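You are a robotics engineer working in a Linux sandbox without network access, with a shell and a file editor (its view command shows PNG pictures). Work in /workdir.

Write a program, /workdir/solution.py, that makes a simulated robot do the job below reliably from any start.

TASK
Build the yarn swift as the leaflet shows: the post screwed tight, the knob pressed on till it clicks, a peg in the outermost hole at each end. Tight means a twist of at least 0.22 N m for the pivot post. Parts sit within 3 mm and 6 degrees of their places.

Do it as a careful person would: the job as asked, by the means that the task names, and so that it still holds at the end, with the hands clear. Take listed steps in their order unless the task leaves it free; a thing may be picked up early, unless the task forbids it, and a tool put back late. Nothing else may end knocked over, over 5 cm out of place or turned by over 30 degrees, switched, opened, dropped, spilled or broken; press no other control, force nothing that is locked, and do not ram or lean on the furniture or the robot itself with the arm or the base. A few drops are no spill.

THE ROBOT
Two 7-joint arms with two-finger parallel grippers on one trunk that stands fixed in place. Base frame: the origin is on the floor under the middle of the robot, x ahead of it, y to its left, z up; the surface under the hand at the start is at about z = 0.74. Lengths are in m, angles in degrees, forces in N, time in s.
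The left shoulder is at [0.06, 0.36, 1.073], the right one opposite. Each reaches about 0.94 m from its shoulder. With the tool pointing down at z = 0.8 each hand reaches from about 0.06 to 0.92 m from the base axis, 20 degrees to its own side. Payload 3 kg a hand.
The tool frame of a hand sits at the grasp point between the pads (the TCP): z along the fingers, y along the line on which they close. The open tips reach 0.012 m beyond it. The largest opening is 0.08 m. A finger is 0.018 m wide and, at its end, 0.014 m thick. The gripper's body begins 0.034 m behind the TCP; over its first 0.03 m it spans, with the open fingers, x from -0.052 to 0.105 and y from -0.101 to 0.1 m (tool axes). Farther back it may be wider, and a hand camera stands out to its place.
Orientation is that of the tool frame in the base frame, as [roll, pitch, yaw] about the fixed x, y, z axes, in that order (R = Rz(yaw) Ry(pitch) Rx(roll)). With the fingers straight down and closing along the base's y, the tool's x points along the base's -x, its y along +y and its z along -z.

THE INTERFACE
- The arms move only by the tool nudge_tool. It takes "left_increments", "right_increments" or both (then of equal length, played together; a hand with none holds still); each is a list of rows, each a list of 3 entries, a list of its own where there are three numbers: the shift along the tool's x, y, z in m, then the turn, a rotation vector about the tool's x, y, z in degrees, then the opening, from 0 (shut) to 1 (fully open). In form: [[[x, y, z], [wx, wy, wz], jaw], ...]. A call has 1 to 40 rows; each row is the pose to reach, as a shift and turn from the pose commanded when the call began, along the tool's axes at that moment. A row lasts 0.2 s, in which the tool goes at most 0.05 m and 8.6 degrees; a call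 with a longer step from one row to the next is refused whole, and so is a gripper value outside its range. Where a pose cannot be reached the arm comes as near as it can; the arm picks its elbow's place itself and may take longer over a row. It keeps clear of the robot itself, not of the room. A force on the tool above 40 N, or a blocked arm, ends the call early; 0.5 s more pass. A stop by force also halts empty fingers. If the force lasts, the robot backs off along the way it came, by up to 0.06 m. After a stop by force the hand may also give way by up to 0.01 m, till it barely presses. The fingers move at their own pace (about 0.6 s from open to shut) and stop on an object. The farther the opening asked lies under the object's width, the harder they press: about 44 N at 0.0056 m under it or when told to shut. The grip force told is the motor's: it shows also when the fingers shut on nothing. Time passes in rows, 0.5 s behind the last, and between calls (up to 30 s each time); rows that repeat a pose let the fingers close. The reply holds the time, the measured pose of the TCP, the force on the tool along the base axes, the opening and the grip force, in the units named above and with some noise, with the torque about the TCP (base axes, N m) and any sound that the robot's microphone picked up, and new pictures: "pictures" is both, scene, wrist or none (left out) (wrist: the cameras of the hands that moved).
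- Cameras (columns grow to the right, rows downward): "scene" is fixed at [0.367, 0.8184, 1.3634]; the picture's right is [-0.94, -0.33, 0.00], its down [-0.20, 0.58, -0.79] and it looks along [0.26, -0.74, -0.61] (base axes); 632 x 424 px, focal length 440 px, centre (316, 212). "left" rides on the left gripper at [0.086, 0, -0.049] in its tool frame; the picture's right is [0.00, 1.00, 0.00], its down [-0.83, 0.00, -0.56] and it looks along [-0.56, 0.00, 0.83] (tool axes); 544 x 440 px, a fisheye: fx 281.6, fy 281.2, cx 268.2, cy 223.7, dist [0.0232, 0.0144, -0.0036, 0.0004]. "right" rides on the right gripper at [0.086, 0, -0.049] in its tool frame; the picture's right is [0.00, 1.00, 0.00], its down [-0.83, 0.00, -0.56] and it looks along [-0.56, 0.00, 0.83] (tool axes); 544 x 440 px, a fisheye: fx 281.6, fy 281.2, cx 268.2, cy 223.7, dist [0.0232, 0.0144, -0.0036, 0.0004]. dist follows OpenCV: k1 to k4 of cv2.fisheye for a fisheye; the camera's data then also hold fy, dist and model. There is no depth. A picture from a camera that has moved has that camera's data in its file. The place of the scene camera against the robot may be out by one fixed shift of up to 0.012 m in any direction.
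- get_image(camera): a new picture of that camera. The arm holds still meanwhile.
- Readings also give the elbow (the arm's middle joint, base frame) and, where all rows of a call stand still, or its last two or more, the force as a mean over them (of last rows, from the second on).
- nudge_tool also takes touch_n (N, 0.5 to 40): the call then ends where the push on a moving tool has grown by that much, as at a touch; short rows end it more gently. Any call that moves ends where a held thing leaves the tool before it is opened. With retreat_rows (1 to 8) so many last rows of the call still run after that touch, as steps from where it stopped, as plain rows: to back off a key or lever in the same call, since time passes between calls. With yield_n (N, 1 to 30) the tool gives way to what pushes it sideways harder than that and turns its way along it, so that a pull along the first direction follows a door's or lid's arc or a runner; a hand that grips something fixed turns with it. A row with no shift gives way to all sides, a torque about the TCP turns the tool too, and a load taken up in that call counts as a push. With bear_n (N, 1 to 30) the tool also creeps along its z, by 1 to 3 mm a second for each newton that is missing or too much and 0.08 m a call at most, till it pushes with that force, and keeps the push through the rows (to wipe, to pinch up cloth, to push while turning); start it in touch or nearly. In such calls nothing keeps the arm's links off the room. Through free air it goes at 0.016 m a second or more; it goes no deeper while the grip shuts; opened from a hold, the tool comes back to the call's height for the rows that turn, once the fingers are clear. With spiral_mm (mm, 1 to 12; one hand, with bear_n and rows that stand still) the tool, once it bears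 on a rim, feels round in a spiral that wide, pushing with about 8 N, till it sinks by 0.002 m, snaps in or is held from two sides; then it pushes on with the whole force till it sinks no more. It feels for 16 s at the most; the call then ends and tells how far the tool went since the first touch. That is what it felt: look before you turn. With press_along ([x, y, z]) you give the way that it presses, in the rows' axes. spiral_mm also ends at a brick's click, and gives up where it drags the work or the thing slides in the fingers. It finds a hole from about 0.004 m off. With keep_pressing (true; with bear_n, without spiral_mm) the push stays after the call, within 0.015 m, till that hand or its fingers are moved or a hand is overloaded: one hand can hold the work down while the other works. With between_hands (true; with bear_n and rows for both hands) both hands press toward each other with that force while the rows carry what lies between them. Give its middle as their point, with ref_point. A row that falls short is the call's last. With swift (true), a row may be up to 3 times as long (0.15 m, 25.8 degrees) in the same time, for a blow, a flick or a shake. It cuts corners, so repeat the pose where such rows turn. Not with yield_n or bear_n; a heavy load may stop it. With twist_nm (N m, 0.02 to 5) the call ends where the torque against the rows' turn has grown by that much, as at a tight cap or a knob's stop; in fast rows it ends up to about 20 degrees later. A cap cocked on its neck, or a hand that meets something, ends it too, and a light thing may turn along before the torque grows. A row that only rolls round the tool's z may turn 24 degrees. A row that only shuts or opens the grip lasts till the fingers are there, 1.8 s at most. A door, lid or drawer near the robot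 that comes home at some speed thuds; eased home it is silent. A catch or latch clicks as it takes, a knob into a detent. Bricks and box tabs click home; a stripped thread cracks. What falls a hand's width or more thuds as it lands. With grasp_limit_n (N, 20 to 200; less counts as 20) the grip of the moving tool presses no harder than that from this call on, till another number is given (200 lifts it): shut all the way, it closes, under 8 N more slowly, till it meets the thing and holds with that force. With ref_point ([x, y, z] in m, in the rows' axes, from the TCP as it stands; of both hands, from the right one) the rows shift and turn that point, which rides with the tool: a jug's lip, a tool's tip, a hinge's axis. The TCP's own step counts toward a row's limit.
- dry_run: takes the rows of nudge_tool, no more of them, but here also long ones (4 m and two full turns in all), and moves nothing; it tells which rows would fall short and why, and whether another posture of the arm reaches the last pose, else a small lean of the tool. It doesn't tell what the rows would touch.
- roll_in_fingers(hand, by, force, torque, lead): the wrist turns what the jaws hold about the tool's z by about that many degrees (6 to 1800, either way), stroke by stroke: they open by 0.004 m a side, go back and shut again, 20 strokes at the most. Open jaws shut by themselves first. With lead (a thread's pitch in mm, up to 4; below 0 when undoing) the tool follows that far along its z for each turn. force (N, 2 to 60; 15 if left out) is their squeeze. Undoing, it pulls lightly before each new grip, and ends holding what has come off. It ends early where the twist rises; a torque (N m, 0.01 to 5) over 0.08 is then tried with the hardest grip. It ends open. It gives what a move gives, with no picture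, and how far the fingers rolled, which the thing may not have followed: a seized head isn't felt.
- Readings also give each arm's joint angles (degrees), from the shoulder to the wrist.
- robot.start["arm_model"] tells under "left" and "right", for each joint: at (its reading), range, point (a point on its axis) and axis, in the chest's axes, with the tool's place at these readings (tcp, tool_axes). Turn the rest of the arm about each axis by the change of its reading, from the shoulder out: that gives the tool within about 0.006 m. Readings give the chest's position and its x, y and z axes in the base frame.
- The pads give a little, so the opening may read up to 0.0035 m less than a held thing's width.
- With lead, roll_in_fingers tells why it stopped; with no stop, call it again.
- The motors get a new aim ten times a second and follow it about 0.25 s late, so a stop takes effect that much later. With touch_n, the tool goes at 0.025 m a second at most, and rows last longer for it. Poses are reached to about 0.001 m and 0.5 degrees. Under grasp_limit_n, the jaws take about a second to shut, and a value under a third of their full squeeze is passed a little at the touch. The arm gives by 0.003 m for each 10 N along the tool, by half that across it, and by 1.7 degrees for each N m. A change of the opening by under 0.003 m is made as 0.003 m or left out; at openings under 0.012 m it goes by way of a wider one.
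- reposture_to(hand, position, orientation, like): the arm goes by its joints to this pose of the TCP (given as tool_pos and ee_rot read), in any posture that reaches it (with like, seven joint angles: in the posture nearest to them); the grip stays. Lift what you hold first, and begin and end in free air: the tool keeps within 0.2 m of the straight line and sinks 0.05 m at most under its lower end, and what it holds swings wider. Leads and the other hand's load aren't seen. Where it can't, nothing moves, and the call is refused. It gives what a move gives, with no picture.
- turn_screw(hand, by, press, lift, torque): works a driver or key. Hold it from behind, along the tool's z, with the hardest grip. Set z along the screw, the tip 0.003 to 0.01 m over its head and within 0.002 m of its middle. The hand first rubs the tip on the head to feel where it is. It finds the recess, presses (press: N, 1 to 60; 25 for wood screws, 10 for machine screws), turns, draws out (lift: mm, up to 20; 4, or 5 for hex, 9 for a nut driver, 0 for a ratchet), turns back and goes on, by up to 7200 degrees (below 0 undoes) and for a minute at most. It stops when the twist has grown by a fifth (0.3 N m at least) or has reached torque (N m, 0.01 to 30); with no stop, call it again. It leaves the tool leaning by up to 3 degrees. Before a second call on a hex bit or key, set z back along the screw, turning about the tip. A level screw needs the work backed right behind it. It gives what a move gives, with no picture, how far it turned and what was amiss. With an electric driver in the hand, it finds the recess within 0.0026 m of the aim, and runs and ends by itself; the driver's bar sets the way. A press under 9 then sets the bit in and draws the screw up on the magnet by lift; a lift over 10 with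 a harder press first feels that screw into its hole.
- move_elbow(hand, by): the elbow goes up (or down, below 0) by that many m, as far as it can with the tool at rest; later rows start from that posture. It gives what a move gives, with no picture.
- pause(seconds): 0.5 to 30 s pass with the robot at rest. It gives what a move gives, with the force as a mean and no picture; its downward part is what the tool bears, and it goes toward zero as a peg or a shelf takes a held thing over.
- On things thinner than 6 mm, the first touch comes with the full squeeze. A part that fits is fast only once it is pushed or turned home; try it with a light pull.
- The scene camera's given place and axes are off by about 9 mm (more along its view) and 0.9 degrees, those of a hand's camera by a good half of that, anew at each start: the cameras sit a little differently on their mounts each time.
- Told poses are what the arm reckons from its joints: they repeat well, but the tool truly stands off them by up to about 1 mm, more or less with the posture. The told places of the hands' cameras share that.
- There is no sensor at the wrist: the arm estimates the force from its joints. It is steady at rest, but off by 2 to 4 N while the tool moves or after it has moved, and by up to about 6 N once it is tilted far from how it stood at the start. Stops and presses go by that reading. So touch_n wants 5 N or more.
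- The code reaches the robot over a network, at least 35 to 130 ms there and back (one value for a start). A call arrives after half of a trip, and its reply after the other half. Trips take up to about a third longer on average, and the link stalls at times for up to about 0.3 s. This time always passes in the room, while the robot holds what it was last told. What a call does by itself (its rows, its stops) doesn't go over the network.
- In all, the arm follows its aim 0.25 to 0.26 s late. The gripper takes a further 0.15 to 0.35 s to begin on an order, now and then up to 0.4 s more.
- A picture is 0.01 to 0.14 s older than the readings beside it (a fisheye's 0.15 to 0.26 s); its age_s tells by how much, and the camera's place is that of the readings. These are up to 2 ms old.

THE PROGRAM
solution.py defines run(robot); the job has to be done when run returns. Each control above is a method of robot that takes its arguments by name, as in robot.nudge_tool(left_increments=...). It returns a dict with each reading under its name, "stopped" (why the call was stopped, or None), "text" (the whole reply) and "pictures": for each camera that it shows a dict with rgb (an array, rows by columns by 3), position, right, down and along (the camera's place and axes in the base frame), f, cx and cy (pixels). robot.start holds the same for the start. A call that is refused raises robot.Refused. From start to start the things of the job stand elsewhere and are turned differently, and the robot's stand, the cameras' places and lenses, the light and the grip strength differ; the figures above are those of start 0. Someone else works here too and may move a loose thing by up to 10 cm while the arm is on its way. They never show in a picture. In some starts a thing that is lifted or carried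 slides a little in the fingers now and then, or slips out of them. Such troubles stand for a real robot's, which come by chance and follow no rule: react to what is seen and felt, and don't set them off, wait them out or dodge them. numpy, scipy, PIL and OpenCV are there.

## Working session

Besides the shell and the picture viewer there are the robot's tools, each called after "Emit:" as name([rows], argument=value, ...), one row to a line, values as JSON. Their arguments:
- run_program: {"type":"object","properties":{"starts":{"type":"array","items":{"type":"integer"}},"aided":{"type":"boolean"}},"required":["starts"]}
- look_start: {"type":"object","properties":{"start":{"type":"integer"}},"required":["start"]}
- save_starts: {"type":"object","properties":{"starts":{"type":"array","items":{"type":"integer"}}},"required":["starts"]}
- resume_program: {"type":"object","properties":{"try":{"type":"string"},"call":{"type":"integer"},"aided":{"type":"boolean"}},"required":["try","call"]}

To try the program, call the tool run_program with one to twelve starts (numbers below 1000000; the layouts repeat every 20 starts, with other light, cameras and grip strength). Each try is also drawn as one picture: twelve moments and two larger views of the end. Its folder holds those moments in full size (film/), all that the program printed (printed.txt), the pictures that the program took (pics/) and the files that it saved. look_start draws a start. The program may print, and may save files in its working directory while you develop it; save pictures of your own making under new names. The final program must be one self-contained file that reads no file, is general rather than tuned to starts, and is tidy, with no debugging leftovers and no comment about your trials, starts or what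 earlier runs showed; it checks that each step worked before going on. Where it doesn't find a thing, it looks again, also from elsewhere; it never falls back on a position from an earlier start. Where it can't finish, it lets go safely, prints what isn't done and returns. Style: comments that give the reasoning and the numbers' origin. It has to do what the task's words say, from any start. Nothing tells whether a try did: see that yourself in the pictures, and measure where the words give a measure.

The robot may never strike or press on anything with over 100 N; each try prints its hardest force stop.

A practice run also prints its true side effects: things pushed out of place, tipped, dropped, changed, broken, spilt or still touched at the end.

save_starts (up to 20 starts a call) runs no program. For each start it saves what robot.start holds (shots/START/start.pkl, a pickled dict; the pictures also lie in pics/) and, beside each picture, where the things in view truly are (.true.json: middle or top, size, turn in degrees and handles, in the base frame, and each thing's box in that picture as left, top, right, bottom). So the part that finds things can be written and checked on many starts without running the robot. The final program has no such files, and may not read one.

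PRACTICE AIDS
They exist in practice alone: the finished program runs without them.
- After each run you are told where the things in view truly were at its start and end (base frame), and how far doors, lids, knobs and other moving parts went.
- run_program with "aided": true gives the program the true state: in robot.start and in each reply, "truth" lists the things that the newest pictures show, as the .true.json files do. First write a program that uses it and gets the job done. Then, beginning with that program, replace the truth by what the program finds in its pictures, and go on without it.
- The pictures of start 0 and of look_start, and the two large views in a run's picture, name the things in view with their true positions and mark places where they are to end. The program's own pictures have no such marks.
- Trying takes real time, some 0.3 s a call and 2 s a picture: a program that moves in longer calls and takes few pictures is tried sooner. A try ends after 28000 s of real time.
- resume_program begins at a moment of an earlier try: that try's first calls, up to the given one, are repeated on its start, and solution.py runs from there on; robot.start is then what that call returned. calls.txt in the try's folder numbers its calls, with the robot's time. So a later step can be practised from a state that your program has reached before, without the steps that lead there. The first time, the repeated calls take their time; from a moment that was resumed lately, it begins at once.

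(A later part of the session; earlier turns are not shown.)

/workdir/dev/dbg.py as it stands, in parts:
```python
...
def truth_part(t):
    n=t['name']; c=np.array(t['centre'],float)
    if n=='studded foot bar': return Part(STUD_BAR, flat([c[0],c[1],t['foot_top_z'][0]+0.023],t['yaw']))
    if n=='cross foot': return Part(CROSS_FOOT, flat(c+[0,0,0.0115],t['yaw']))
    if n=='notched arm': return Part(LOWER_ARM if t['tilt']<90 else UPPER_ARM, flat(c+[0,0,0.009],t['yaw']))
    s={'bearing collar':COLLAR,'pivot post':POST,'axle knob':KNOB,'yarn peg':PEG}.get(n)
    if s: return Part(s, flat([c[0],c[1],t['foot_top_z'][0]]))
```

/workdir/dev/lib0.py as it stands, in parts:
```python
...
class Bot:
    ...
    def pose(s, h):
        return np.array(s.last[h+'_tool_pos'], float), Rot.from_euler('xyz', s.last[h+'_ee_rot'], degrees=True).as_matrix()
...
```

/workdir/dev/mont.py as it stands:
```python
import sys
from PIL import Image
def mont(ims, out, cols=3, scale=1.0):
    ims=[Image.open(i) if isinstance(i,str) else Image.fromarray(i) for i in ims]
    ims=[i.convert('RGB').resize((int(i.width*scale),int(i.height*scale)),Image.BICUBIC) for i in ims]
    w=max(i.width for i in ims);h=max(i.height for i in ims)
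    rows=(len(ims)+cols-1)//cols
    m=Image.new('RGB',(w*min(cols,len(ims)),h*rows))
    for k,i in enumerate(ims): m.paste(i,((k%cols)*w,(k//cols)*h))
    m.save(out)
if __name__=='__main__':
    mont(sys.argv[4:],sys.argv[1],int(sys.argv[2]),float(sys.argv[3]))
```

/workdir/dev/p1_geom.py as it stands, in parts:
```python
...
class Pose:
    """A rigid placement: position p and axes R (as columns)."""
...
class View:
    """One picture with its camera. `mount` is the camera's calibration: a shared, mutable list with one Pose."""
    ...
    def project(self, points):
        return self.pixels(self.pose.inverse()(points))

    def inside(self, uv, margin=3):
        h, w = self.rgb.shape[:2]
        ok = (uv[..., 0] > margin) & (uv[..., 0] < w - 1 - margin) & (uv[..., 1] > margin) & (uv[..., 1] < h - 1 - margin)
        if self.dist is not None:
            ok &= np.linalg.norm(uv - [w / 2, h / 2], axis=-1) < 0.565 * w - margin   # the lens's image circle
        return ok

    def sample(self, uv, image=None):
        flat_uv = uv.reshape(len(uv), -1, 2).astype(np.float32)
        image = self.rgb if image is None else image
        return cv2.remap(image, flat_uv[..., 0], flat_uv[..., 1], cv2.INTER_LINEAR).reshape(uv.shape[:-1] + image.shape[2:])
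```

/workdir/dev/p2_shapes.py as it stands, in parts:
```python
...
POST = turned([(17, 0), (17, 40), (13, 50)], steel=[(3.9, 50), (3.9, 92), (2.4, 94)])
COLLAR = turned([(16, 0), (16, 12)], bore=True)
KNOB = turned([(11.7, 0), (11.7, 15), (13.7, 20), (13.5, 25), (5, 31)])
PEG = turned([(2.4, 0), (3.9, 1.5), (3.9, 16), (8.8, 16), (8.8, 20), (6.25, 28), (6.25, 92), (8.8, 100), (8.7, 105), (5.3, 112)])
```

Emit:
run_program(starts=[21,23,24,27,28,29,30,31,36,37,38,39], aided=true)

```text
start 21: the program ran to its end; ended at 56 s after 34 calls; force stops 0; side effects: none; picture: runs/014_start21/film.png
truly, at the start (base frame, m): studded foot bar middle [0.606, -0.039, 0.758], turned -125.0 degrees; cross foot middle [0.577, 0.173, 0.751], turned -19.0 degrees; bearing collar middle [0.434, -0.272, 0.751], turned -103.0 degrees; notched arm middle [0.754, 0.429, 0.749], turned -13.0 degrees; notched arm middle [0.678, 0.31, 0.762], turned -13.0 degrees; yarn peg middle [0.582, -0.298, 0.803], turned -103.0 degrees; yarn peg middle [0.572, -0.341, 0.803], turned -103.0 degrees; yarn peg middle [0.562, -0.385, 0.803], turned -103.0 degrees; yarn peg middle [0.552, -0.429, 0.803], turned -103.0 degrees; pivot post middle [0.471, -0.403, 0.792], turned -103.0 degrees; axle knob middle [0.421, -0.33, 0.76], turned -103.0 degrees; blue peg tray middle [0.489, -0.346, 0.751], turned -103.0 degrees; blue arm tray middle [0.677, 0.306, 0.746], turned -103.0 degrees; yarn swift leaflet middle [0.957, -0.121, 0.873], turned -87.0 degrees
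truly, at the end (base frame, m): studded foot bar middle [0.606, -0.039, 0.758], turned -125.0 degrees; cross foot middle [0.577, 0.173, 0.751], turned -19.0 degrees; bearing collar middle [0.434, -0.272, 0.751], turned -103.0 degrees; notched arm middle [0.754, 0.429, 0.749], turned -13.0 degrees; notched arm middle [0.678, 0.31, 0.762], turned -13.0 degrees; yarn peg middle [0.582, -0.298, 0.803], turned -103.0 degrees; yarn peg middle [0.572, -0.341, 0.803], turned -103.0 degrees; yarn peg middle [0.562, -0.385, 0.803], turned -103.0 degrees; yarn peg middle [0.552, -0.429, 0.803], turned -103.0 degrees; pivot post middle [0.471, -0.403, 0.792], turned -103.0 degrees; axle knob middle [0.421, -0.33, 0.76], turned -103.0 degrees; blue peg tray middle [0.489, -0.346, 0.751], turned -103.0 degrees; blue arm tray middle [0.677, 0.306, 0.746], turned -103.0 degrees

start 23: the program ran to its end; ended at 60 s after 34 calls; force stops 0; side effects: none; picture: runs/014_start23/film.png
truly, at the start (base frame, m): studded foot bar middle [0.526, -0.093, 0.758], turned -87.0 degrees; cross foot middle [0.688, 0.007, 0.759], turned 99.0 degrees; bearing collar middle [0.384, -0.412, 0.751], turned -83.0 degrees; notched arm middle [0.613, 0.271, 0.762], turned -15.0 degrees; notched arm middle [0.599, 0.173, 0.762], turned -9.0 degrees; yarn peg middle [0.532, -0.386, 0.803], turned -83.0 degrees; yarn peg middle [0.537, -0.431, 0.803], turned -83.0 degrees; yarn peg middle [0.543, -0.475, 0.803], turned -83.0 degrees; yarn peg middle [0.549, -0.52, 0.803], turned -83.0 degrees; pivot post middle [0.463, -0.523, 0.792], turned -83.0 degrees; axle knob middle [0.391, -0.472, 0.76], turned -83.0 degrees; blue peg tray middle [0.461, -0.463, 0.751], turned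 -83.0 degrees
truly, at the end (base frame, m): studded foot bar middle [0.526, -0.093, 0.758], turned -87.0 degrees; cross foot middle [0.688, 0.007, 0.759], turned 99.0 degrees; bearing collar middle [0.384, -0.412, 0.751], turned -83.0 degrees; notched arm middle [0.613, 0.271, 0.762], turned -15.0 degrees; notched arm middle [0.599, 0.173, 0.762], turned -9.0 degrees; yarn peg middle [0.532, -0.386, 0.803], turned -83.0 degrees; yarn peg middle [0.537, -0.431, 0.803], turned -83.0 degrees; yarn peg middle [0.543, -0.475, 0.803], turned -83.0 degrees; yarn peg middle [0.549, -0.52, 0.803], turned -83.0 degrees; pivot post middle [0.463, -0.523, 0.792], turned -83.0 degrees; axle knob middle [0.391, -0.472, 0.76], turned -83.0 degrees; blue peg tray middle [0.461, -0.463, 0.751], turned -83.0 degrees

start 24: the program ran to its end; ended at 56 s after 34 calls; force stops 0; side effects: none; picture: runs/014_start24/film.png
truly, at the start (base frame, m): studded foot bar middle [0.681, 0.048, 0.758], turned -86.0 degrees; cross foot middle [0.624, 0.317, 0.764], turned 15.0 degrees; bearing collar middle [0.606, -0.2, 0.751], turned -79.0 degrees; notched arm middle [0.566, 0.577, 0.758], turned -148.0 degrees; notched arm middle [0.622, 0.436, 0.762], turned 6.0 degrees; yarn peg middle [0.752, -0.164, 0.803], turned -79.0 degrees; yarn peg middle [0.761, -0.208, 0.803], turned -79.0 degrees; yarn peg middle [0.769, -0.252, 0.803], turned -79.0 degrees; yarn peg middle [0.778, -0.297, 0.803], turned -79.0 degrees; pivot post middle [0.693, -0.305, 0.792], turned -79.0 degrees; axle knob middle [0.618, -0.259, 0.76], turned -79.0 degrees; blue peg tray middle [0.686, -0.246, 0.751], turned -79.0 degrees; blue arm tray middle [0.623, 0.432, 0.746],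 turned -84.0 degrees
truly, at the end (base frame, m): studded foot bar middle [0.681, 0.048, 0.758], turned -86.0 degrees; cross foot middle [0.624, 0.317, 0.764], turned 15.0 degrees; bearing collar middle [0.606, -0.2, 0.751], turned -79.0 degrees; notched arm middle [0.566, 0.577, 0.758], turned -148.0 degrees; notched arm middle [0.622, 0.436, 0.762], turned 6.0 degrees; yarn peg middle [0.752, -0.164, 0.803], turned -79.0 degrees; yarn peg middle [0.761, -0.208, 0.803], turned -79.0 degrees; yarn peg middle [0.769, -0.252, 0.803], turned -79.0 degrees; yarn peg middle [0.778, -0.297, 0.803], turned -79.0 degrees; pivot post middle [0.693, -0.305, 0.792], turned -79.0 degrees; axle knob middle [0.618, -0.259, 0.76], turned -79.0 degrees; blue arm tray middle [0.623, 0.432, 0.746], turned -84.0 degrees

start 27: the program ran to its end; ended at 54 s after 34 calls; force stops 0; side effects: none; picture: runs/014_start27/film.png
truly, at the start (base frame, m): studded foot bar middle [0.606, 0.12, 0.758], turned -97.0 degrees; cross foot middle [0.649, 0.328, 0.758], turned 7.0 degrees; bearing collar middle [0.477, -0.149, 0.751], turned -100.0 degrees; notched arm middle [0.533, 0.622, 0.757], turned -15.0 degrees; notched arm middle [0.567, 0.465, 0.762], turned 3.0 degrees; yarn peg middle [0.627, -0.166, 0.803], turned -100.0 degrees; yarn peg middle [0.619, -0.211, 0.803], turned -100.0 degrees; yarn peg middle [0.612, -0.255, 0.803], turned -100.0 degrees; yarn peg middle [0.604, -0.299, 0.803], turned -100.0 degrees; pivot post middle [0.522, -0.278, 0.792], turned -100.0 degrees; axle knob middle [0.467, -0.208, 0.76], turned -100.0 degrees; blue arm tray middle [0.567, 0.461, 0.746], turned -87.0 degrees; blue peg tray middle [0.537, -0.22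, 0.751], turned -100.0 degrees; yarn swift leaflet middle [0.932, 0.138, 0.873], turned -96.0 degrees
truly, at the end (base frame, m): studded foot bar middle [0.606, 0.12, 0.758], turned -97.0 degrees; cross foot middle [0.649, 0.328, 0.758], turned 7.0 degrees; bearing collar middle [0.477, -0.149, 0.751], turned -100.0 degrees; notched arm middle [0.533, 0.622, 0.757], turned -15.0 degrees; notched arm middle [0.567, 0.465, 0.762], turned 3.0 degrees; yarn peg middle [0.627, -0.166, 0.803], turned -100.0 degrees; yarn peg middle [0.619, -0.211, 0.803], turned -100.0 degrees; yarn peg middle [0.612, -0.255, 0.803], turned -100.0 degrees; yarn peg middle [0.604, -0.299, 0.803], turned -100.0 degrees; pivot post middle [0.522, -0.278, 0.792], turned -100.0 degrees; axle knob middle [0.467, -0.208, 0.76], turned -100.0 degrees; blue arm tray middle [0.567, 0.461, 0.746], turned -87.0 degrees; blue peg tray middle [0.537, -0.22, 0.751], turned -100.0 degrees

start 28: the program ran to its end; ended at 56 s after 34 calls; force stops 0; side effects: none; picture: runs/014_start28/film.png
truly, at the start (base frame, m): studded foot bar middle [0.586, 0.071, 0.758], turned -102.0 degrees; cross foot middle [0.502, 0.177, 0.751], turned -75.0 degrees; bearing collar middle [0.44, -0.188, 0.751], turned -104.0 degrees; notched arm middle [0.681, 0.511, 0.762], turned 151.0 degrees; notched arm middle [0.63, 0.404, 0.762], turned -10.0 degrees; yarn peg middle [0.588, -0.217, 0.803], turned -104.0 degrees; yarn peg middle [0.577, -0.261, 0.803], turned -104.0 degrees; yarn peg middle [0.566, -0.304, 0.803], turned -104.0 degrees; yarn peg middle [0.555, -0.348, 0.803], turned -104.0 degrees; pivot post middle [0.474, -0.32, 0.792], turned -104.0 degrees; axle knob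 middle [0.426, -0.246, 0.76], turned -104.0 degrees; blue peg tray middle [0.494, -0.263, 0.751], turned -104.0 degrees; blue arm tray middle [0.629, 0.4, 0.746], turned -100.0 degrees
truly, at the end (base frame, m): studded foot bar middle [0.586, 0.071, 0.758], turned -102.0 degrees; cross foot middle [0.502, 0.177, 0.751], turned -75.0 degrees; bearing collar middle [0.44, -0.188, 0.751], turned -104.0 degrees; notched arm middle [0.681, 0.511, 0.762], turned 151.0 degrees; notched arm middle [0.63, 0.404, 0.762], turned -10.0 degrees; yarn peg middle [0.588, -0.217, 0.803], turned -104.0 degrees; yarn peg middle [0.577, -0.261, 0.803], turned -104.0 degrees; yarn peg middle [0.566, -0.304, 0.803], turned -104.0 degrees; yarn peg middle [0.555, -0.348, 0.803], turned -104.0 degrees; pivot post middle [0.474, -0.32, 0.792], turned -104.0 degrees; axle knob middle [0.426, -0.246, 0.76], turned -104.0 degrees; blue peg tray middle [0.494, -0.263, 0.751], turned -104.0 degrees; blue arm tray middle [0.629, 0.4, 0.746], turned -100.0 degrees

start 29: the program ran to its end; ended at 57 s after 34 calls; force stops 0; side effects: none; picture: runs/014_start29/film.png
truly, at the start (base frame, m): studded foot bar middle [0.479, 0.105, 0.758], turned -101.0 degrees; cross foot middle [0.458, 0.303, 0.764], turned -159.0 degrees; bearing collar middle [0.419, -0.184, 0.751], turned -75.0 degrees; notched arm middle [0.431, 0.525, 0.749], turned -164.0 degrees; notched arm middle [0.449, 0.396, 0.762], turned 15.0 degrees; yarn peg middle [0.562, -0.139, 0.803], turned -75.0 degrees; yarn peg middle [0.573, -0.182, 0.803], turned -75.0 degrees; yarn peg middle [0.585, -0.226, 0.803], turned -75.0 degrees; yarn peg middle [0.596, -0.269, 0.803], turned -75.0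 degrees; pivot post middle [0.512, -0.284, 0.792], turned -75.0 degrees; axle knob middle [0.434, -0.242, 0.76], turned -75.0 degrees; yarn swift leaflet middle [0.832, 0.134, 0.873], turned -79.0 degrees; blue peg tray middle [0.502, -0.224, 0.751], turned -75.0 degrees; blue arm tray middle [0.45, 0.392, 0.746], turned -75.0 degrees
truly, at the end (base frame, m): studded foot bar middle [0.479, 0.105, 0.758], turned -101.0 degrees; cross foot middle [0.458, 0.303, 0.764], turned -159.0 degrees; bearing collar middle [0.419, -0.184, 0.751], turned -75.0 degrees; notched arm middle [0.431, 0.525, 0.749], turned -164.0 degrees; notched arm middle [0.449, 0.396, 0.762], turned 15.0 degrees; yarn peg middle [0.562, -0.139, 0.803], turned -75.0 degrees; yarn peg middle [0.573, -0.182, 0.803], turned -75.0 degrees; yarn peg middle [0.585, -0.226, 0.803], turned -75.0 degrees; yarn peg middle [0.596, -0.269, 0.803], turned -75.0 degrees; pivot post middle [0.512, -0.284, 0.792], turned -75.0 degrees; axle knob middle [0.434, -0.242, 0.76], turned -75.0 degrees; blue arm tray middle [0.45, 0.392, 0.746], turned -75.0 degrees; blue peg tray middle [0.502, -0.224, 0.751], turned -75.0 degrees

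start 30: the program ran to its end; ended at 50 s after 32 calls; force stops 0; side effects: none; picture: runs/014_start30/film.png
truly, at the start (base frame, m): studded foot bar middle [0.734, 0.08, 0.758], turned -106.0 degrees; cross foot middle [0.68, 0.186, 0.758], turned -101.0 degrees; bearing collar middle [0.559, -0.191, 0.751], turned -117.0 degrees; notched arm middle [0.857, 0.333, 0.762], turned -10.0 degrees; notched arm middle [0.819, 0.398, 0.762], turned -7.0 degrees; yarn peg middle [0.696, -0.252, 0.803], turned -117.0 degrees; yarn peg middle [0.676, -0.292, 0.803], turned -117.0 degrees; yarn peg middle [0.656, -0.332, 0.803], turned -117.0 degrees; yarn peg middle [0.636, -0.372, 0.803], turned -117.0 degrees; pivot post middle [0.563, -0.327, 0.792], turned -117.0 degrees; axle knob middle [0.532, -0.244, 0.76], turned -117.0 degrees; blue peg tray middle [0.595, -0.276, 0.751], turned -117.0 degrees
truly, at the end (base frame, m): studded foot bar middle [0.734, 0.08, 0.758], turned -106.0 degrees; cross foot middle [0.68, 0.186, 0.758], turned -101.0 degrees; bearing collar middle [0.559, -0.191, 0.751], turned -117.0 degrees; notched arm middle [0.857, 0.333, 0.762], turned -10.0 degrees; notched arm middle [0.819, 0.398, 0.762], turned -7.0 degrees; yarn peg middle [0.696, -0.252, 0.803], turned -117.0 degrees; yarn peg middle [0.676, -0.292, 0.803], turned -117.0 degrees; yarn peg middle [0.656, -0.332, 0.803], turned -117.0 degrees; yarn peg middle [0.636, -0.372, 0.803], turned -117.0 degrees; pivot post middle [0.563, -0.327, 0.792], turned -117.0 degrees; axle knob middle [0.532, -0.244, 0.76], turned -117.0 degrees; blue peg tray middle [0.595, -0.276, 0.751], turned -117.0 degrees

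start 31: the program ran to its end; ended at 56 s after 34 calls; force stops 0; side effects: none; picture: runs/014_start31/film.png
truly, at the start (base frame, m): studded foot bar middle [0.645, 0.054, 0.758], turned -121.0 degrees; cross foot middle [0.779, 0.078, 0.751], turned 66.0 degrees; bearing collar middle [0.496, -0.172, 0.751], turned -131.0 degrees; notched arm middle [0.761, 0.499, 0.749], turned -9.0 degrees; notched arm middle [0.695, 0.357, 0.762], turned -14.0 degrees; yarn peg middle [0.614, -0.264, 0.803], turned -131.0 degrees; yarn peg middle [0.585, -0.298, 0.803], turned -131.0 degrees; yarn peg middle [0.555, -0.332, 0.803], turned -131.0 degrees; yarn peg middle [0.526, -0.366, 0.803], turned -131.0 degrees; pivot post middle [0.467, -0.305, 0.792], turned -131.0 degrees; axle knob middle [0.457, -0.217, 0.76], turned -131.0 degrees; blue peg tray middle [0.51, -0.263, 0.751], turned -131.0 degrees; blue arm tray middle [0.694, 0.353, 0.746], turned -104.0 degrees; yarn swift leaflet middle [0.934, -0.081, 0.873], turned -97.0 degrees
truly, at the end (base frame, m): studded foot bar middle [0.645, 0.054, 0.758], turned -121.0 degrees; cross foot middle [0.779, 0.078, 0.751], turned 66.0 degrees; bearing collar middle [0.496, -0.172, 0.751], turned -131.0 degrees; notched arm middle [0.761, 0.499, 0.749], turned -9.0 degrees; notched arm middle [0.695, 0.357, 0.762], turned -14.0 degrees; yarn peg middle [0.614, -0.264, 0.803], turned -131.0 degrees; yarn peg middle [0.585, -0.298, 0.803], turned -131.0 degrees; yarn peg middle [0.555, -0.332, 0.803], turned -131.0 degrees; yarn peg middle [0.526, -0.366, 0.803], turned -131.0 degrees; pivot post middle [0.467, -0.305, 0.792], turned -131.0 degrees; axle knob middle [0.457, -0.217,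 0.76], turned -131.0 degrees; blue peg tray middle [0.51, -0.263, 0.751], turned -131.0 degrees; blue arm tray middle [0.694, 0.353, 0.746], turned -104.0 degrees

start 36: the program ran to its end; ended at 56 s after 34 calls; force stops 0; side effects: none; picture: runs/014_start36/film.png
truly, at the start (base frame, m): studded foot bar middle [0.564, 0.057, 0.758], turned -101.0 degrees; cross foot middle [0.7, 0.256, 0.763], turned 9.0 degrees; bearing collar middle [0.451, -0.235, 0.751], turned -80.0 degrees; notched arm middle [0.616, 0.511, 0.758], turned 164.0 degrees; notched arm middle [0.64, 0.374, 0.762], turned -8.0 degrees; yarn peg middle [0.598, -0.202, 0.803], turned -80.0 degrees; yarn peg middle [0.606, -0.246, 0.803], turned -80.0 degrees; yarn peg middle [0.614, -0.29, 0.803], turned -80.0 degrees; yarn peg middle [0.621, -0.334, 0.803], turned -80.0 degrees; pivot post middle [0.536, -0.342, 0.792], turned -80.0 degrees; axle knob middle [0.462, -0.294, 0.76], turned -80.0 degrees; blue peg tray middle [0.531, -0.282, 0.751], turned -80.0 degrees; blue arm tray middle [0.639, 0.37, 0.746], turned -98.0 degrees; yarn swift leaflet middle [0.949, -0.003, 0.873], turned -101.0 degrees
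truly, at the end (base frame, m): studded foot bar middle [0.564, 0.057, 0.758], turned -101.0 degrees; cross foot middle [0.7, 0.256, 0.763], turned 9.0 degrees; bearing collar middle [0.451, -0.235, 0.751], turned -80.0 degrees; notched arm middle [0.616, 0.511, 0.758], turned 164.0 degrees; notched arm middle [0.64, 0.374, 0.762], turned -8.0 degrees; yarn peg middle [0.598, -0.202, 0.803], turned -80.0 degrees; yarn peg middle [0.606, -0.246, 0.803], turned -80.0 degrees; yarn peg middle [0.614, -0.29, 0.803], turned -80.0 degrees; yarn peg middle [0.621, -0.334, 0.803], turned -80.0 degrees; pivot post middle [0.536, -0.342, 0.792], turned -80.0 degrees; axle knob middle [0.462, -0.294, 0.76], turned -80.0 degrees; blue peg tray middle [0.531, -0.282, 0.751], turned -80.0 degrees; blue arm tray middle [0.639, 0.37, 0.746], turned -98.0 degrees

start 37: the program ran to its end; ended at 56 s after 34 calls; force stops 0; side effects: none; picture: runs/014_start37/film.png
truly, at the start (base frame, m): studded foot bar middle [0.733, -0.009, 0.758], turned -118.0 degrees; cross foot middle [0.636, 0.162, 0.759], turned 91.0 degrees; bearing collar middle [0.49, -0.211, 0.751], turned -93.0 degrees; notched arm middle [0.821, 0.5, 0.758], turned 134.0 degrees; notched arm middle [0.785, 0.342, 0.762], turned -14.0 degrees; yarn peg middle [0.64, -0.21, 0.803], turned -93.0 degrees; yarn peg middle [0.638, -0.255, 0.803], turned -93.0 degrees; yarn peg middle [0.636, -0.3, 0.803], turned -93.0 degrees; yarn peg middle [0.634, -0.345, 0.803], turned -93.0 degrees; pivot post middle [0.549, -0.334, 0.792], turned -93.0 degrees; axle knob middle [0.487, -0.271, 0.76], turned -93.0 degrees; blue peg tray middle [0.557, -0.274, 0.751], turned -93.0 degrees;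 blue arm tray middle [0.784, 0.338, 0.746], turned -104.0 degrees
truly, at the end (base frame, m): studded foot bar middle [0.733, -0.009, 0.758], turned -118.0 degrees; cross foot middle [0.636, 0.162, 0.759], turned 91.0 degrees; bearing collar middle [0.49, -0.211, 0.751], turned -93.0 degrees; notched arm middle [0.821, 0.5, 0.758], turned 134.0 degrees; notched arm middle [0.785, 0.342, 0.762], turned -14.0 degrees; yarn peg middle [0.64, -0.21, 0.803], turned -93.0 degrees; yarn peg middle [0.638, -0.255, 0.803], turned -93.0 degrees; yarn peg middle [0.636, -0.3, 0.803], turned -93.0 degrees; yarn peg middle [0.634, -0.345, 0.803], turned -93.0 degrees; pivot post middle [0.549, -0.334, 0.792], turned -93.0 degrees; axle knob middle [0.487, -0.271, 0.76], turned -93.0 degrees; blue peg tray middle [0.557, -0.274, 0.751], turned -93.0 degrees

start 38: the program ran to its end; ended at 56 s after 34 calls; force stops 0; side effects: none; picture: runs/014_start38/film.png
truly, at the start (base frame, m): studded foot bar middle [0.631, 0.016, 0.758], turned -79.0 degrees; cross foot middle [0.661, 0.541, 0.756], turned 171.0 degrees; bearing collar middle [0.415, -0.213, 0.751], turned -85.0 degrees; notched arm middle [0.707, 0.471, 0.762], turned -9.0 degrees; notched arm middle [0.697, 0.404, 0.762], turned -9.0 degrees; yarn peg middle [0.564, -0.194, 0.803], turned -85.0 degrees; yarn peg middle [0.568, -0.239, 0.803], turned -85.0 degrees; yarn peg middle [0.571, -0.283, 0.803], turned -85.0 degrees; yarn peg middle [0.575, -0.328, 0.803], turned -85.0 degrees; pivot post middle [0.49, -0.328, 0.792], turned -85.0 degrees; axle knob middle [0.42, -0.273, 0.76], turned -85.0 degrees; blue peg tray middle [0.49, -0.267, 0.751], turned -85.0 degrees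; blue arm tray middle [0.696, 0.4, 0.746], turned -99.0 degrees; yarn swift leaflet middle [0.942, -0.023, 0.873], turned -97.0 degrees
truly, at the end (base frame, m): studded foot bar middle [0.631, 0.016, 0.758], turned -79.0 degrees; cross foot middle [0.661, 0.541, 0.756], turned 171.0 degrees; bearing collar middle [0.415, -0.213, 0.751], turned -85.0 degrees; notched arm middle [0.707, 0.471, 0.762], turned -9.0 degrees; notched arm middle [0.697, 0.404, 0.762], turned -9.0 degrees; yarn peg middle [0.564, -0.194, 0.803], turned -85.0 degrees; yarn peg middle [0.568, -0.239, 0.803], turned -85.0 degrees; yarn peg middle [0.571, -0.283, 0.803], turned -85.0 degrees; yarn peg middle [0.575, -0.328, 0.803], turned -85.0 degrees; pivot post middle [0.49, -0.328, 0.792], turned -85.0 degrees; axle knob middle [0.42, -0.273, 0.76], turned -85.0 degrees; blue peg tray middle [0.49, -0.267, 0.751], turned -85.0 degrees; blue arm tray middle [0.696, 0.4, 0.746], turned -99.0 degrees

start 39: the program ran to its end; ended at 57 s after 34 calls; force stops 0; side effects: none; picture: runs/014_start39/film.png
truly, at the start (base frame, m): studded foot bar middle [0.57, 0.127, 0.758], turned -61.0 degrees; cross foot middle [0.418, 0.2, 0.759], turned -68.0 degrees; bearing collar middle [0.516, -0.205, 0.751], turned -49.0 degrees; notched arm middle [0.425, 0.568, 0.749], turned 19.0 degrees; notched arm middle [0.472, 0.395, 0.762], turned 23.0 degrees; yarn peg middle [0.625, -0.102, 0.803], turned -49.0 degrees; yarn peg middle [0.654, -0.136, 0.803], turned -49.0 degrees; yarn peg middle [0.683, -0.17, 0.803], turned -49.0 degrees; yarn peg middle [0.713, -0.204, 0.803], turned -49.0 degrees; pivot post middle [0.643, -0.254, 0.792], turned -49.0 degrees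; axle knob middle [0.555, -0.25, 0.76], turned -49.0 degrees; blue peg tray middle [0.608, -0.205, 0.751], turned -49.0 degrees; blue arm tray middle [0.473, 0.391, 0.746], turned -67.0 degrees; yarn swift leaflet middle [0.904, 0.202, 0.873], turned -79.0 degrees
truly, at the end (base frame, m): studded foot bar middle [0.57, 0.127, 0.758], turned -61.0 degrees; cross foot middle [0.418, 0.2, 0.759], turned -68.0 degrees; bearing collar middle [0.516, -0.205, 0.751], turned -49.0 degrees; notched arm middle [0.425, 0.568, 0.749], turned 19.0 degrees; notched arm middle [0.472, 0.395, 0.762], turned 23.0 degrees; yarn peg middle [0.625, -0.102, 0.803], turned -49.0 degrees; yarn peg middle [0.654, -0.136, 0.803], turned -49.0 degrees; yarn peg middle [0.683, -0.17, 0.803], turned -49.0 degrees; yarn peg middle [0.713, -0.204, 0.803], turned -49.0 degrees; pivot post middle [0.643, -0.254, 0.792], turned -49.0 degrees; axle knob middle [0.555, -0.25, 0.76], turned -49.0 degrees; blue arm tray middle [0.473, 0.391, 0.746], turned -67.0 degrees
```

```bash
cd /workdir && mkdir -p data && for d in runs/013_* runs/014_*; do cp $d/log.pkl data/s${d##*start}.pkl; done; ls data; python - <<'EOF'
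import pickle,sys,numpy as np
sys.path.insert(0,'dev')
from mont import mont
L=pickle.load(open('data/s38.pkl','rb'))
mont([np.rot90(l['pic']['rgb'],2) for l in L],'v/a.png',4,0.85)
print([(l['name'],l['cam']) for l in L])
for l in L:
    for t in l['truth'] if isinstance(l['truth'],list) else l['truth']['things']:
        if 'leaf' in t['name']: print(t)
EOF
```

```text
s20.pkl
s21.pkl
s23.pkl
s24.pkl
s27.pkl
s28.pkl
s29.pkl
s30.pkl
s31.pkl
s36.pkl
s37.pkl
s38.pkl
s39.pkl
[('survey', 'right'), ('survey', 'left'), ('survey', 'left'), ('survey', 'left'), ('close', 'left'), ('close', 'left'), ('close', 'left'), ('close', 'left'), ('close', 'left'), ('survey', 'right'), ('survey', 'right'), ('close', 'right'), ('close', 'right'), ('close', 'right'), ('close', 'right'), ('close', 'right')]
{'name': 'yarn swift leaflet', 'centre': [0.942, -0.023, 0.873], 'size': [0.42, 0.193, 0.265], 'yaw': -97.0, 'tilt': 0, 'foot_top_z': [0.74, 1.005]}
{'name': 'yarn swift leaflet', 'centre': [0.942, -0.023, 0.873], 'size': [0.42, 0.193, 0.265], 'yaw': -97.0, 'tilt': 0, 'foot_top_z': [0.74, 1.005]}
{'name': 'yarn swift leaflet', 'centre': [0.942, -0.023, 0.873], 'size': [0.42, 0.193, 0.265], 'yaw': -97.0, 'tilt': 0, 'foot_top_z': [0.74, 1.005]}
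{'name': 'yarn swift leaflet', 'centre': [0.942, -0.023, 0.873], 'size': [0.42, 0.193, 0.265], 'yaw': -97.0, 'tilt': 0, 'foot_top_z': [0.74, 1.005]}
{'name': 'yarn swift leaflet', 'centre': [0.942, -0.023, 0.873], 'size': [0.42, 0.193, 0.265], 'yaw': -97.0, 'tilt': 0, 'foot_top_z': [0.74, 1.005]}
{'name': 'yarn swift leaflet', 'centre': [0.942, -0.023, 0.873], 'size': [0.42, 0.193, 0.265], 'yaw': -97.0, 'tilt': 0, 'foot_top_z': [0.74, 1.005]}
{'name': 'yarn swift leaflet', 'centre': [0.942, -0.023, 0.873], 'size': [0.42, 0.193, 0.265], 'yaw': -97.0, 'tilt': 0, 'foot_top_z': [0.74, 1.005]}
```

View /workdir/v/a.png

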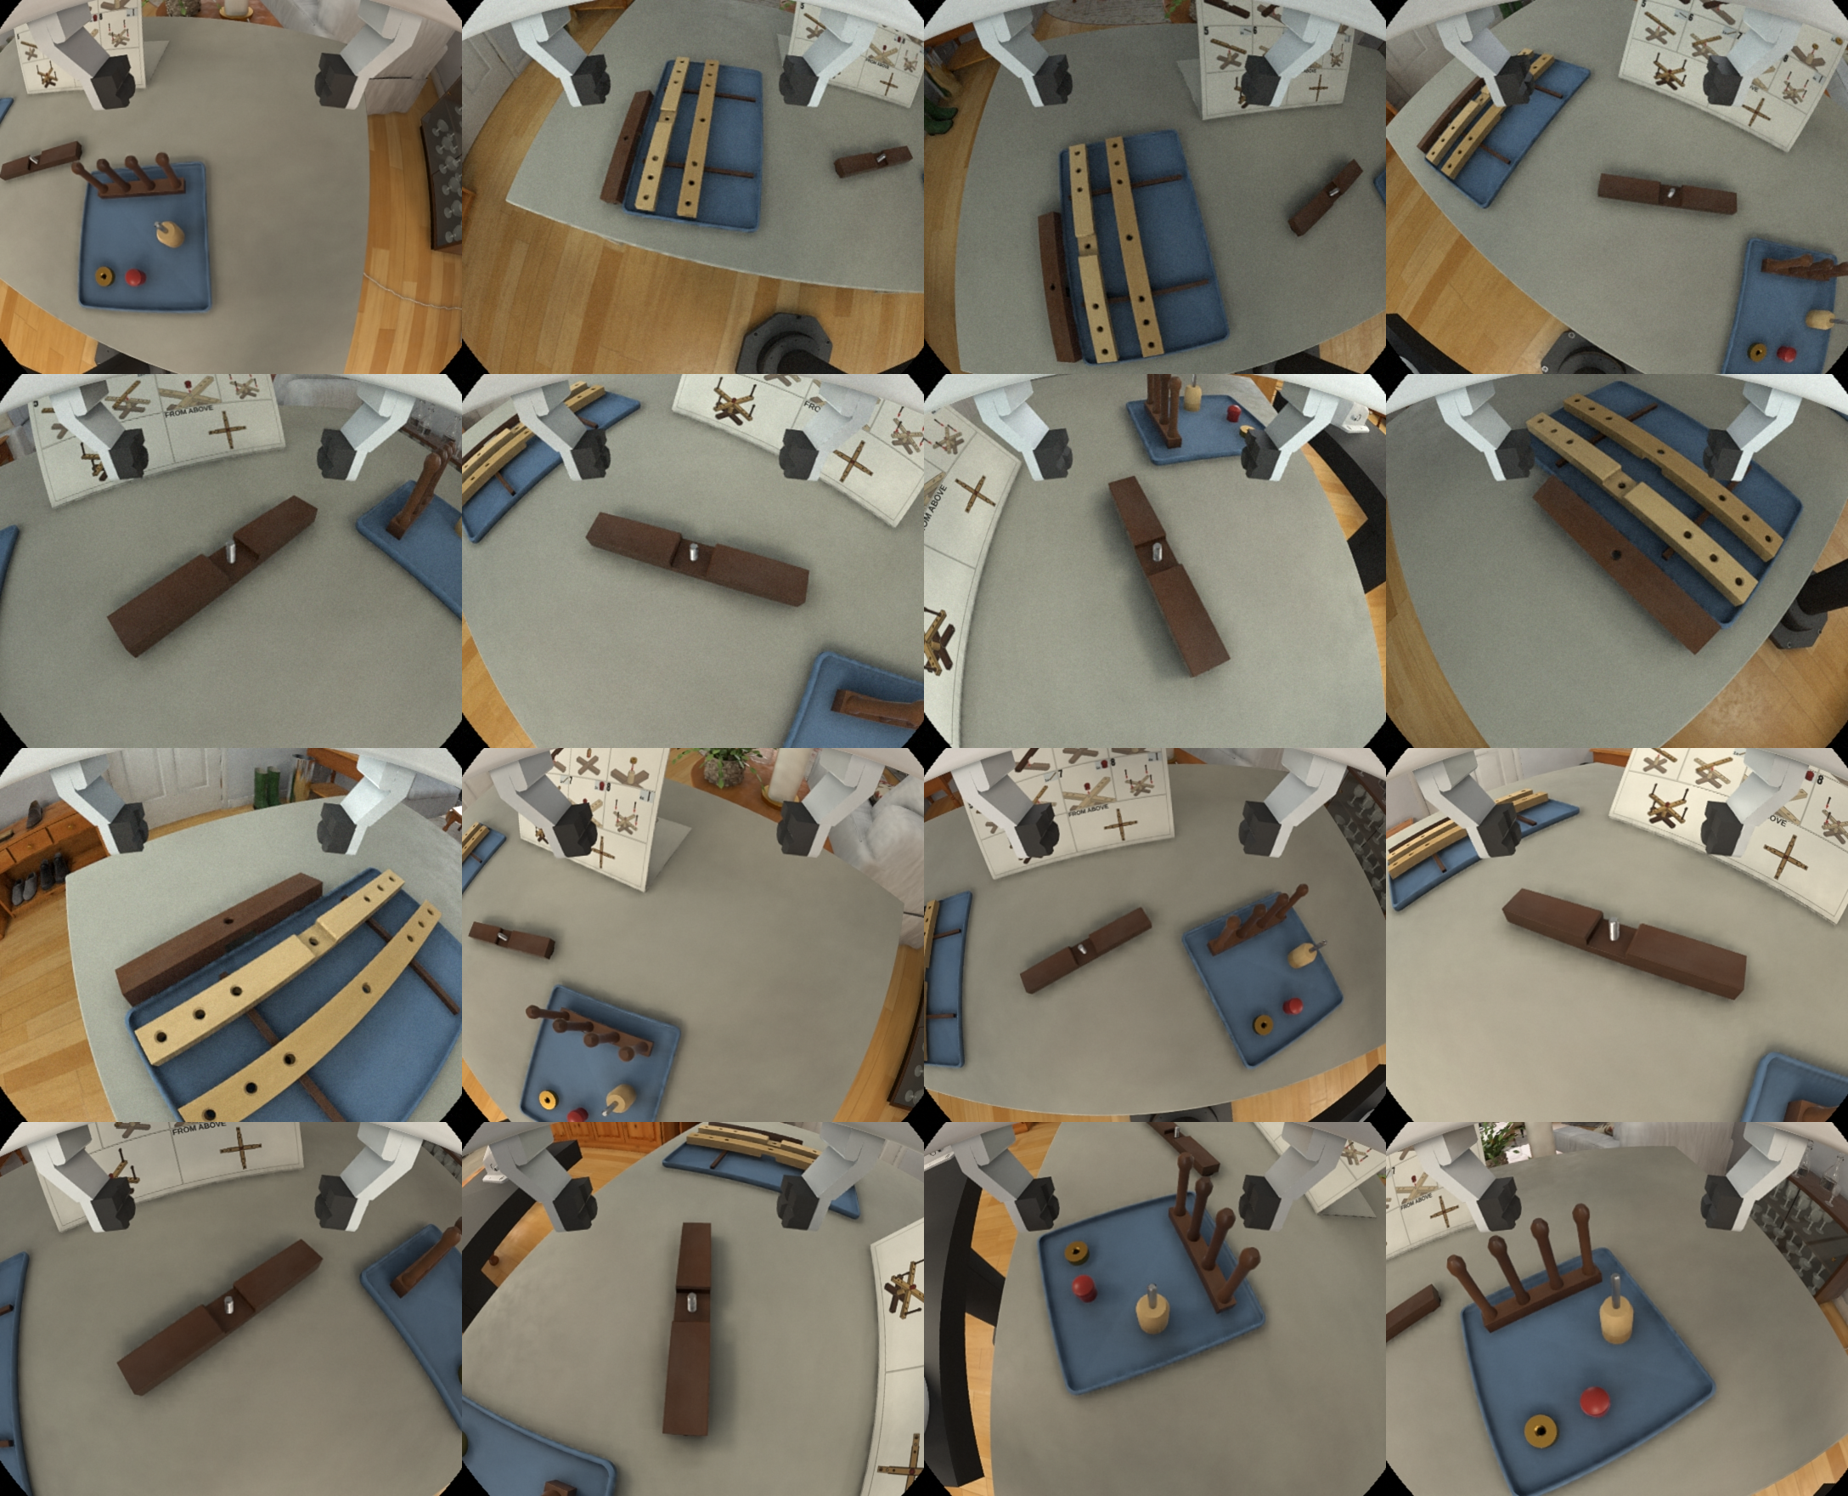

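```bash
cd /workdir && cat > dev/env.py <<'EOF'
import glob,os,time
for f in sorted(glob.glob('/workdir/dev/p[0-9]_*.py'))+['/workdir/dev/dbg.py']:
    exec(compile(open(f).read(),f,'exec'))
def things_of(L):
    T=[]
    for l in L:
        tr=l['truth']; tr=tr['things'] if isinstance(tr,dict) else tr
        for t in tr:
            if not any(u['name']==t['name'] and np.allclose(u['centre'],t['centre'],atol=.003) for u in T): T.append(t)
    return T
DATA=sorted(glob.glob('/workdir/data/s*.pkl'))
EOF
cat > dev/t5.py <<'EOF'
exec(open('/workdir/dev/env.py').read())
S={}
G=np.stack(np.meshgrid(np.arange(.4,.85,.01),np.arange(-.55,.6,.01),[.74]),-1).reshape(-1,3)
for f in DATA:
    L=pickle.load(open(f,'rb')); T=things_of(L)
    P=[(t['name'],truth_part(t)) for t in T if truth_part(t) and (t['tilt']<3 or t['tilt']>177)]
    ws=[]
    for l in L:
        v=View(l['pic'],[Pose()])
        uv=v.project(G); c=v.sample(uv[v.inside(uv)&(uv[:,1]<310)])
        if len(c)<50: continue
        sat=(c.max(1)-c.min(1))/(c.max(1)+1)
        w=np.median(c[sat<0.25],0); ws.append(w)
        f_=lambda c:np.log((c+2)/(w+2))
        S.setdefault('table',[]).append(f_(c[::20]))
        for n,p in P:
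            if p.shape.boxes: pts=np.array([[x,0,0] for x in (-.07,-.05,.05,.07,.11,-.11)])
            else: pts=np.array([[0,0,h*p.shape.height] for h in {COLLAR:[1],POST:[.2,.3],KNOB:[.5,.7],PEG:[.5,.9]}[p.shape]])+([0,.01,0] if p.shape is COLLAR else [0,0,0])
            uv=v.project(p.pose(pts)); ok=v.inside(uv)&(uv[:,1]<310)
            if ok.any(): S.setdefault(n,[]).append(f_(v.sample(uv[ok])))
    ws=np.array(ws); print(f[-7:],ws.min(0),ws.max(0),np.log(ws[:,0]/ws[:,2]).round(2))
im=np.full((700,1500,3),255,np.uint8)
cols={'table':(150,150,150),'studded foot bar':(90,40,20),'cross foot':(90,40,20),'notched arm':(240,180,0),'pivot post':(0,200,0),'bearing collar':(0,0,255),'axle knob':(255,0,0),'yarn peg':(255,0,255)}
for n,c in S.items():
    c=np.concatenate(c); a=c[:,0]-c[:,1]; b=c[:,1]-c[:,2]; l=c[:,1]
    print(n,len(c),np.percentile(a,[20,50,80,95]).round(2),np.percentile(b,[20,50,80,95]).round(2),np.percentile(l,[5,20,50,80,95]).round(2))
    for x,y,z in zip(a,b,l):
        cv2.circle(im,(int(200+x*300),int(480-y*250)),1,cols[n],-1); cv2.circle(im,(int(1250+z*200),int(480-y*250)),1,cols[n],-1)
mont([im],'/workdir/v/a.png',1)
EOF
python dev/t5.py
```

```text
s20.pkl [112.     108.1504  97.3809] [170.3125 170.9746 159.9092] [0.13 0.07 0.07 0.07 0.08 0.07 0.06 0.05 0.06 0.12 0.13 0.13 0.14 0.13 0.13 0.13]
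s21.pkl [108.3008 106.75    96.0312] [171.8604 167.1562 153.9204] [0.1  0.19 0.19 0.2  0.19 0.21 0.19 0.19 0.19 0.11 0.1  0.1  0.1  0.1  0.08 0.1 ]
s23.pkl [110.6123 109.6763 101.6172] [156.1621 155.1582 139.8867] [0.11 0.02 0.03 0.04 0.05 0.05 0.05 0.05 0.05 0.11 0.12 0.11 0.12 0.11 0.08 0.1 ]
s24.pkl [122.209  119.9966 108.3418] [160.8594 161.9648 148.375 ] [0.13 0.09 0.09 0.09 0.09 0.09 0.08 0.09 0.09 0.12 0.13 0.12 0.12 0.12 0.14 0.13]
s27.pkl [128.2368 128.6523 121.6777] [157.6455 160.5625 152.1641] [0.08 0.05 0.05 0.05 0.05 0.05 0.05 0.05 0.05 0.07 0.06 0.04 0.04 0.04 0.12 0.09]
s28.pkl [130.0273 125.3555 110.5312] [161.1504 157.     138.416 ] [0.2  0.16 0.15 0.16 0.15 0.16 0.15 0.15 0.15 0.19 0.19 0.2  0.2  0.18 0.22 0.19]
s29.pkl [103.1758 104.6914  97.8496] [186.8438 187.6094 173.7383] [0.07 0.05 0.05 0.04 0.05 0.04 0.05 0.05 0.04 0.07 0.08 0.07 0.08 0.07 0.08 0.07]
s30.pkl [111.7656 115.3086 111.293 ] [159.5303 166.7534 160.    ] [ 0.07  0.    0.    0.   -0.    0.   -0.   -0.01 -0.01  0.08  0.07  0.07  0.08  0.07  0.07]
s31.pkl [132.8096 126.7324 109.3789] [158.     161.     143.9453] [0.21 0.09 0.1  0.1  0.1  0.1  0.08 0.08 0.1  0.19 0.19 0.18 0.18 0.18 0.2  0.19]
s36.pkl [115.4746 110.6289 101.8428] [163.1875 159.3203 136.0312] [0.2  0.24 0.25 0.24 0.24 0.25 0.25 0.13 0.25 0.19 0.19 0.19 0.18 0.18 0.22 0.2 ]
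s37.pkl [126.     121.8828 106.5742] [139.125  132.0293 120.4155] [0.19 0.13 0.14 0.13 0.14 0.14 0.12 0.12 0.14 0.18 0.18 0.18 0.18 0.17 0.2  0.18]
s38.pkl [101.8145 102.7124  91.4062] [165.2734 159.2822 141.3242] [0.18 0.11 0.11 0.1  0.1  0.1  0.1  0.08 0.07 0.17 0.18 0.17 0.18 0.18 0.19 0.18]
s39.pkl [104.125  104.5742  94.1289] [146.9688 153.7383 141.625 ] [0.06 0.1  0.1  0.09 0.09 0.09 0.1  0.09 0.1  0.05 0.05 0.04 0.04 0.04 0.06 0.06]
table 23832 [-0.02 -0.    0.03  0.3 ] [-0.03 -0.    0.02  0.29] [-0.95 -0.49 -0.05  0.05  0.12]
studded foot bar 967 [0.25 0.28 0.31 0.34] [0.1  0.12 0.16 0.19] [-1.01 -0.94 -0.88 -0.81 -0.73]
bearing collar 87 [0.18 0.26 0.29 0.31] [0.52 0.67 0.79 0.85] [-1.12 -0.65 -0.45 -0.31 -0.12]
yarn peg 492 [0.25 0.32 0.37 0.4 ] [0.06 0.15 0.21 0.26] [-1.29 -1.13 -0.96 -0.81 -0.66]
pivot post 150 [0.14 0.15 0.16 0.18] [0.26 0.27 0.29 0.3 ] [-0.31 -0.08  0.03  0.09  0.14]
axle knob 160 [0.91 0.98 1.03 1.08] [-0.04 -0.01  0.02  0.04] [-1.57 -1.2  -1.05 -0.92 -0.76]
notched arm 496 [0.13 0.18 0.19 0.2 ] [0.23 0.32 0.34 0.36] [-0.1  -0.05  0.03  0.17  0.24]
cross foot 276 [0.27 0.3  0.32 0.35] [0.14 0.16 0.19 0.22] [-0.89 -0.83 -0.76 -0.69 -0.61]
```

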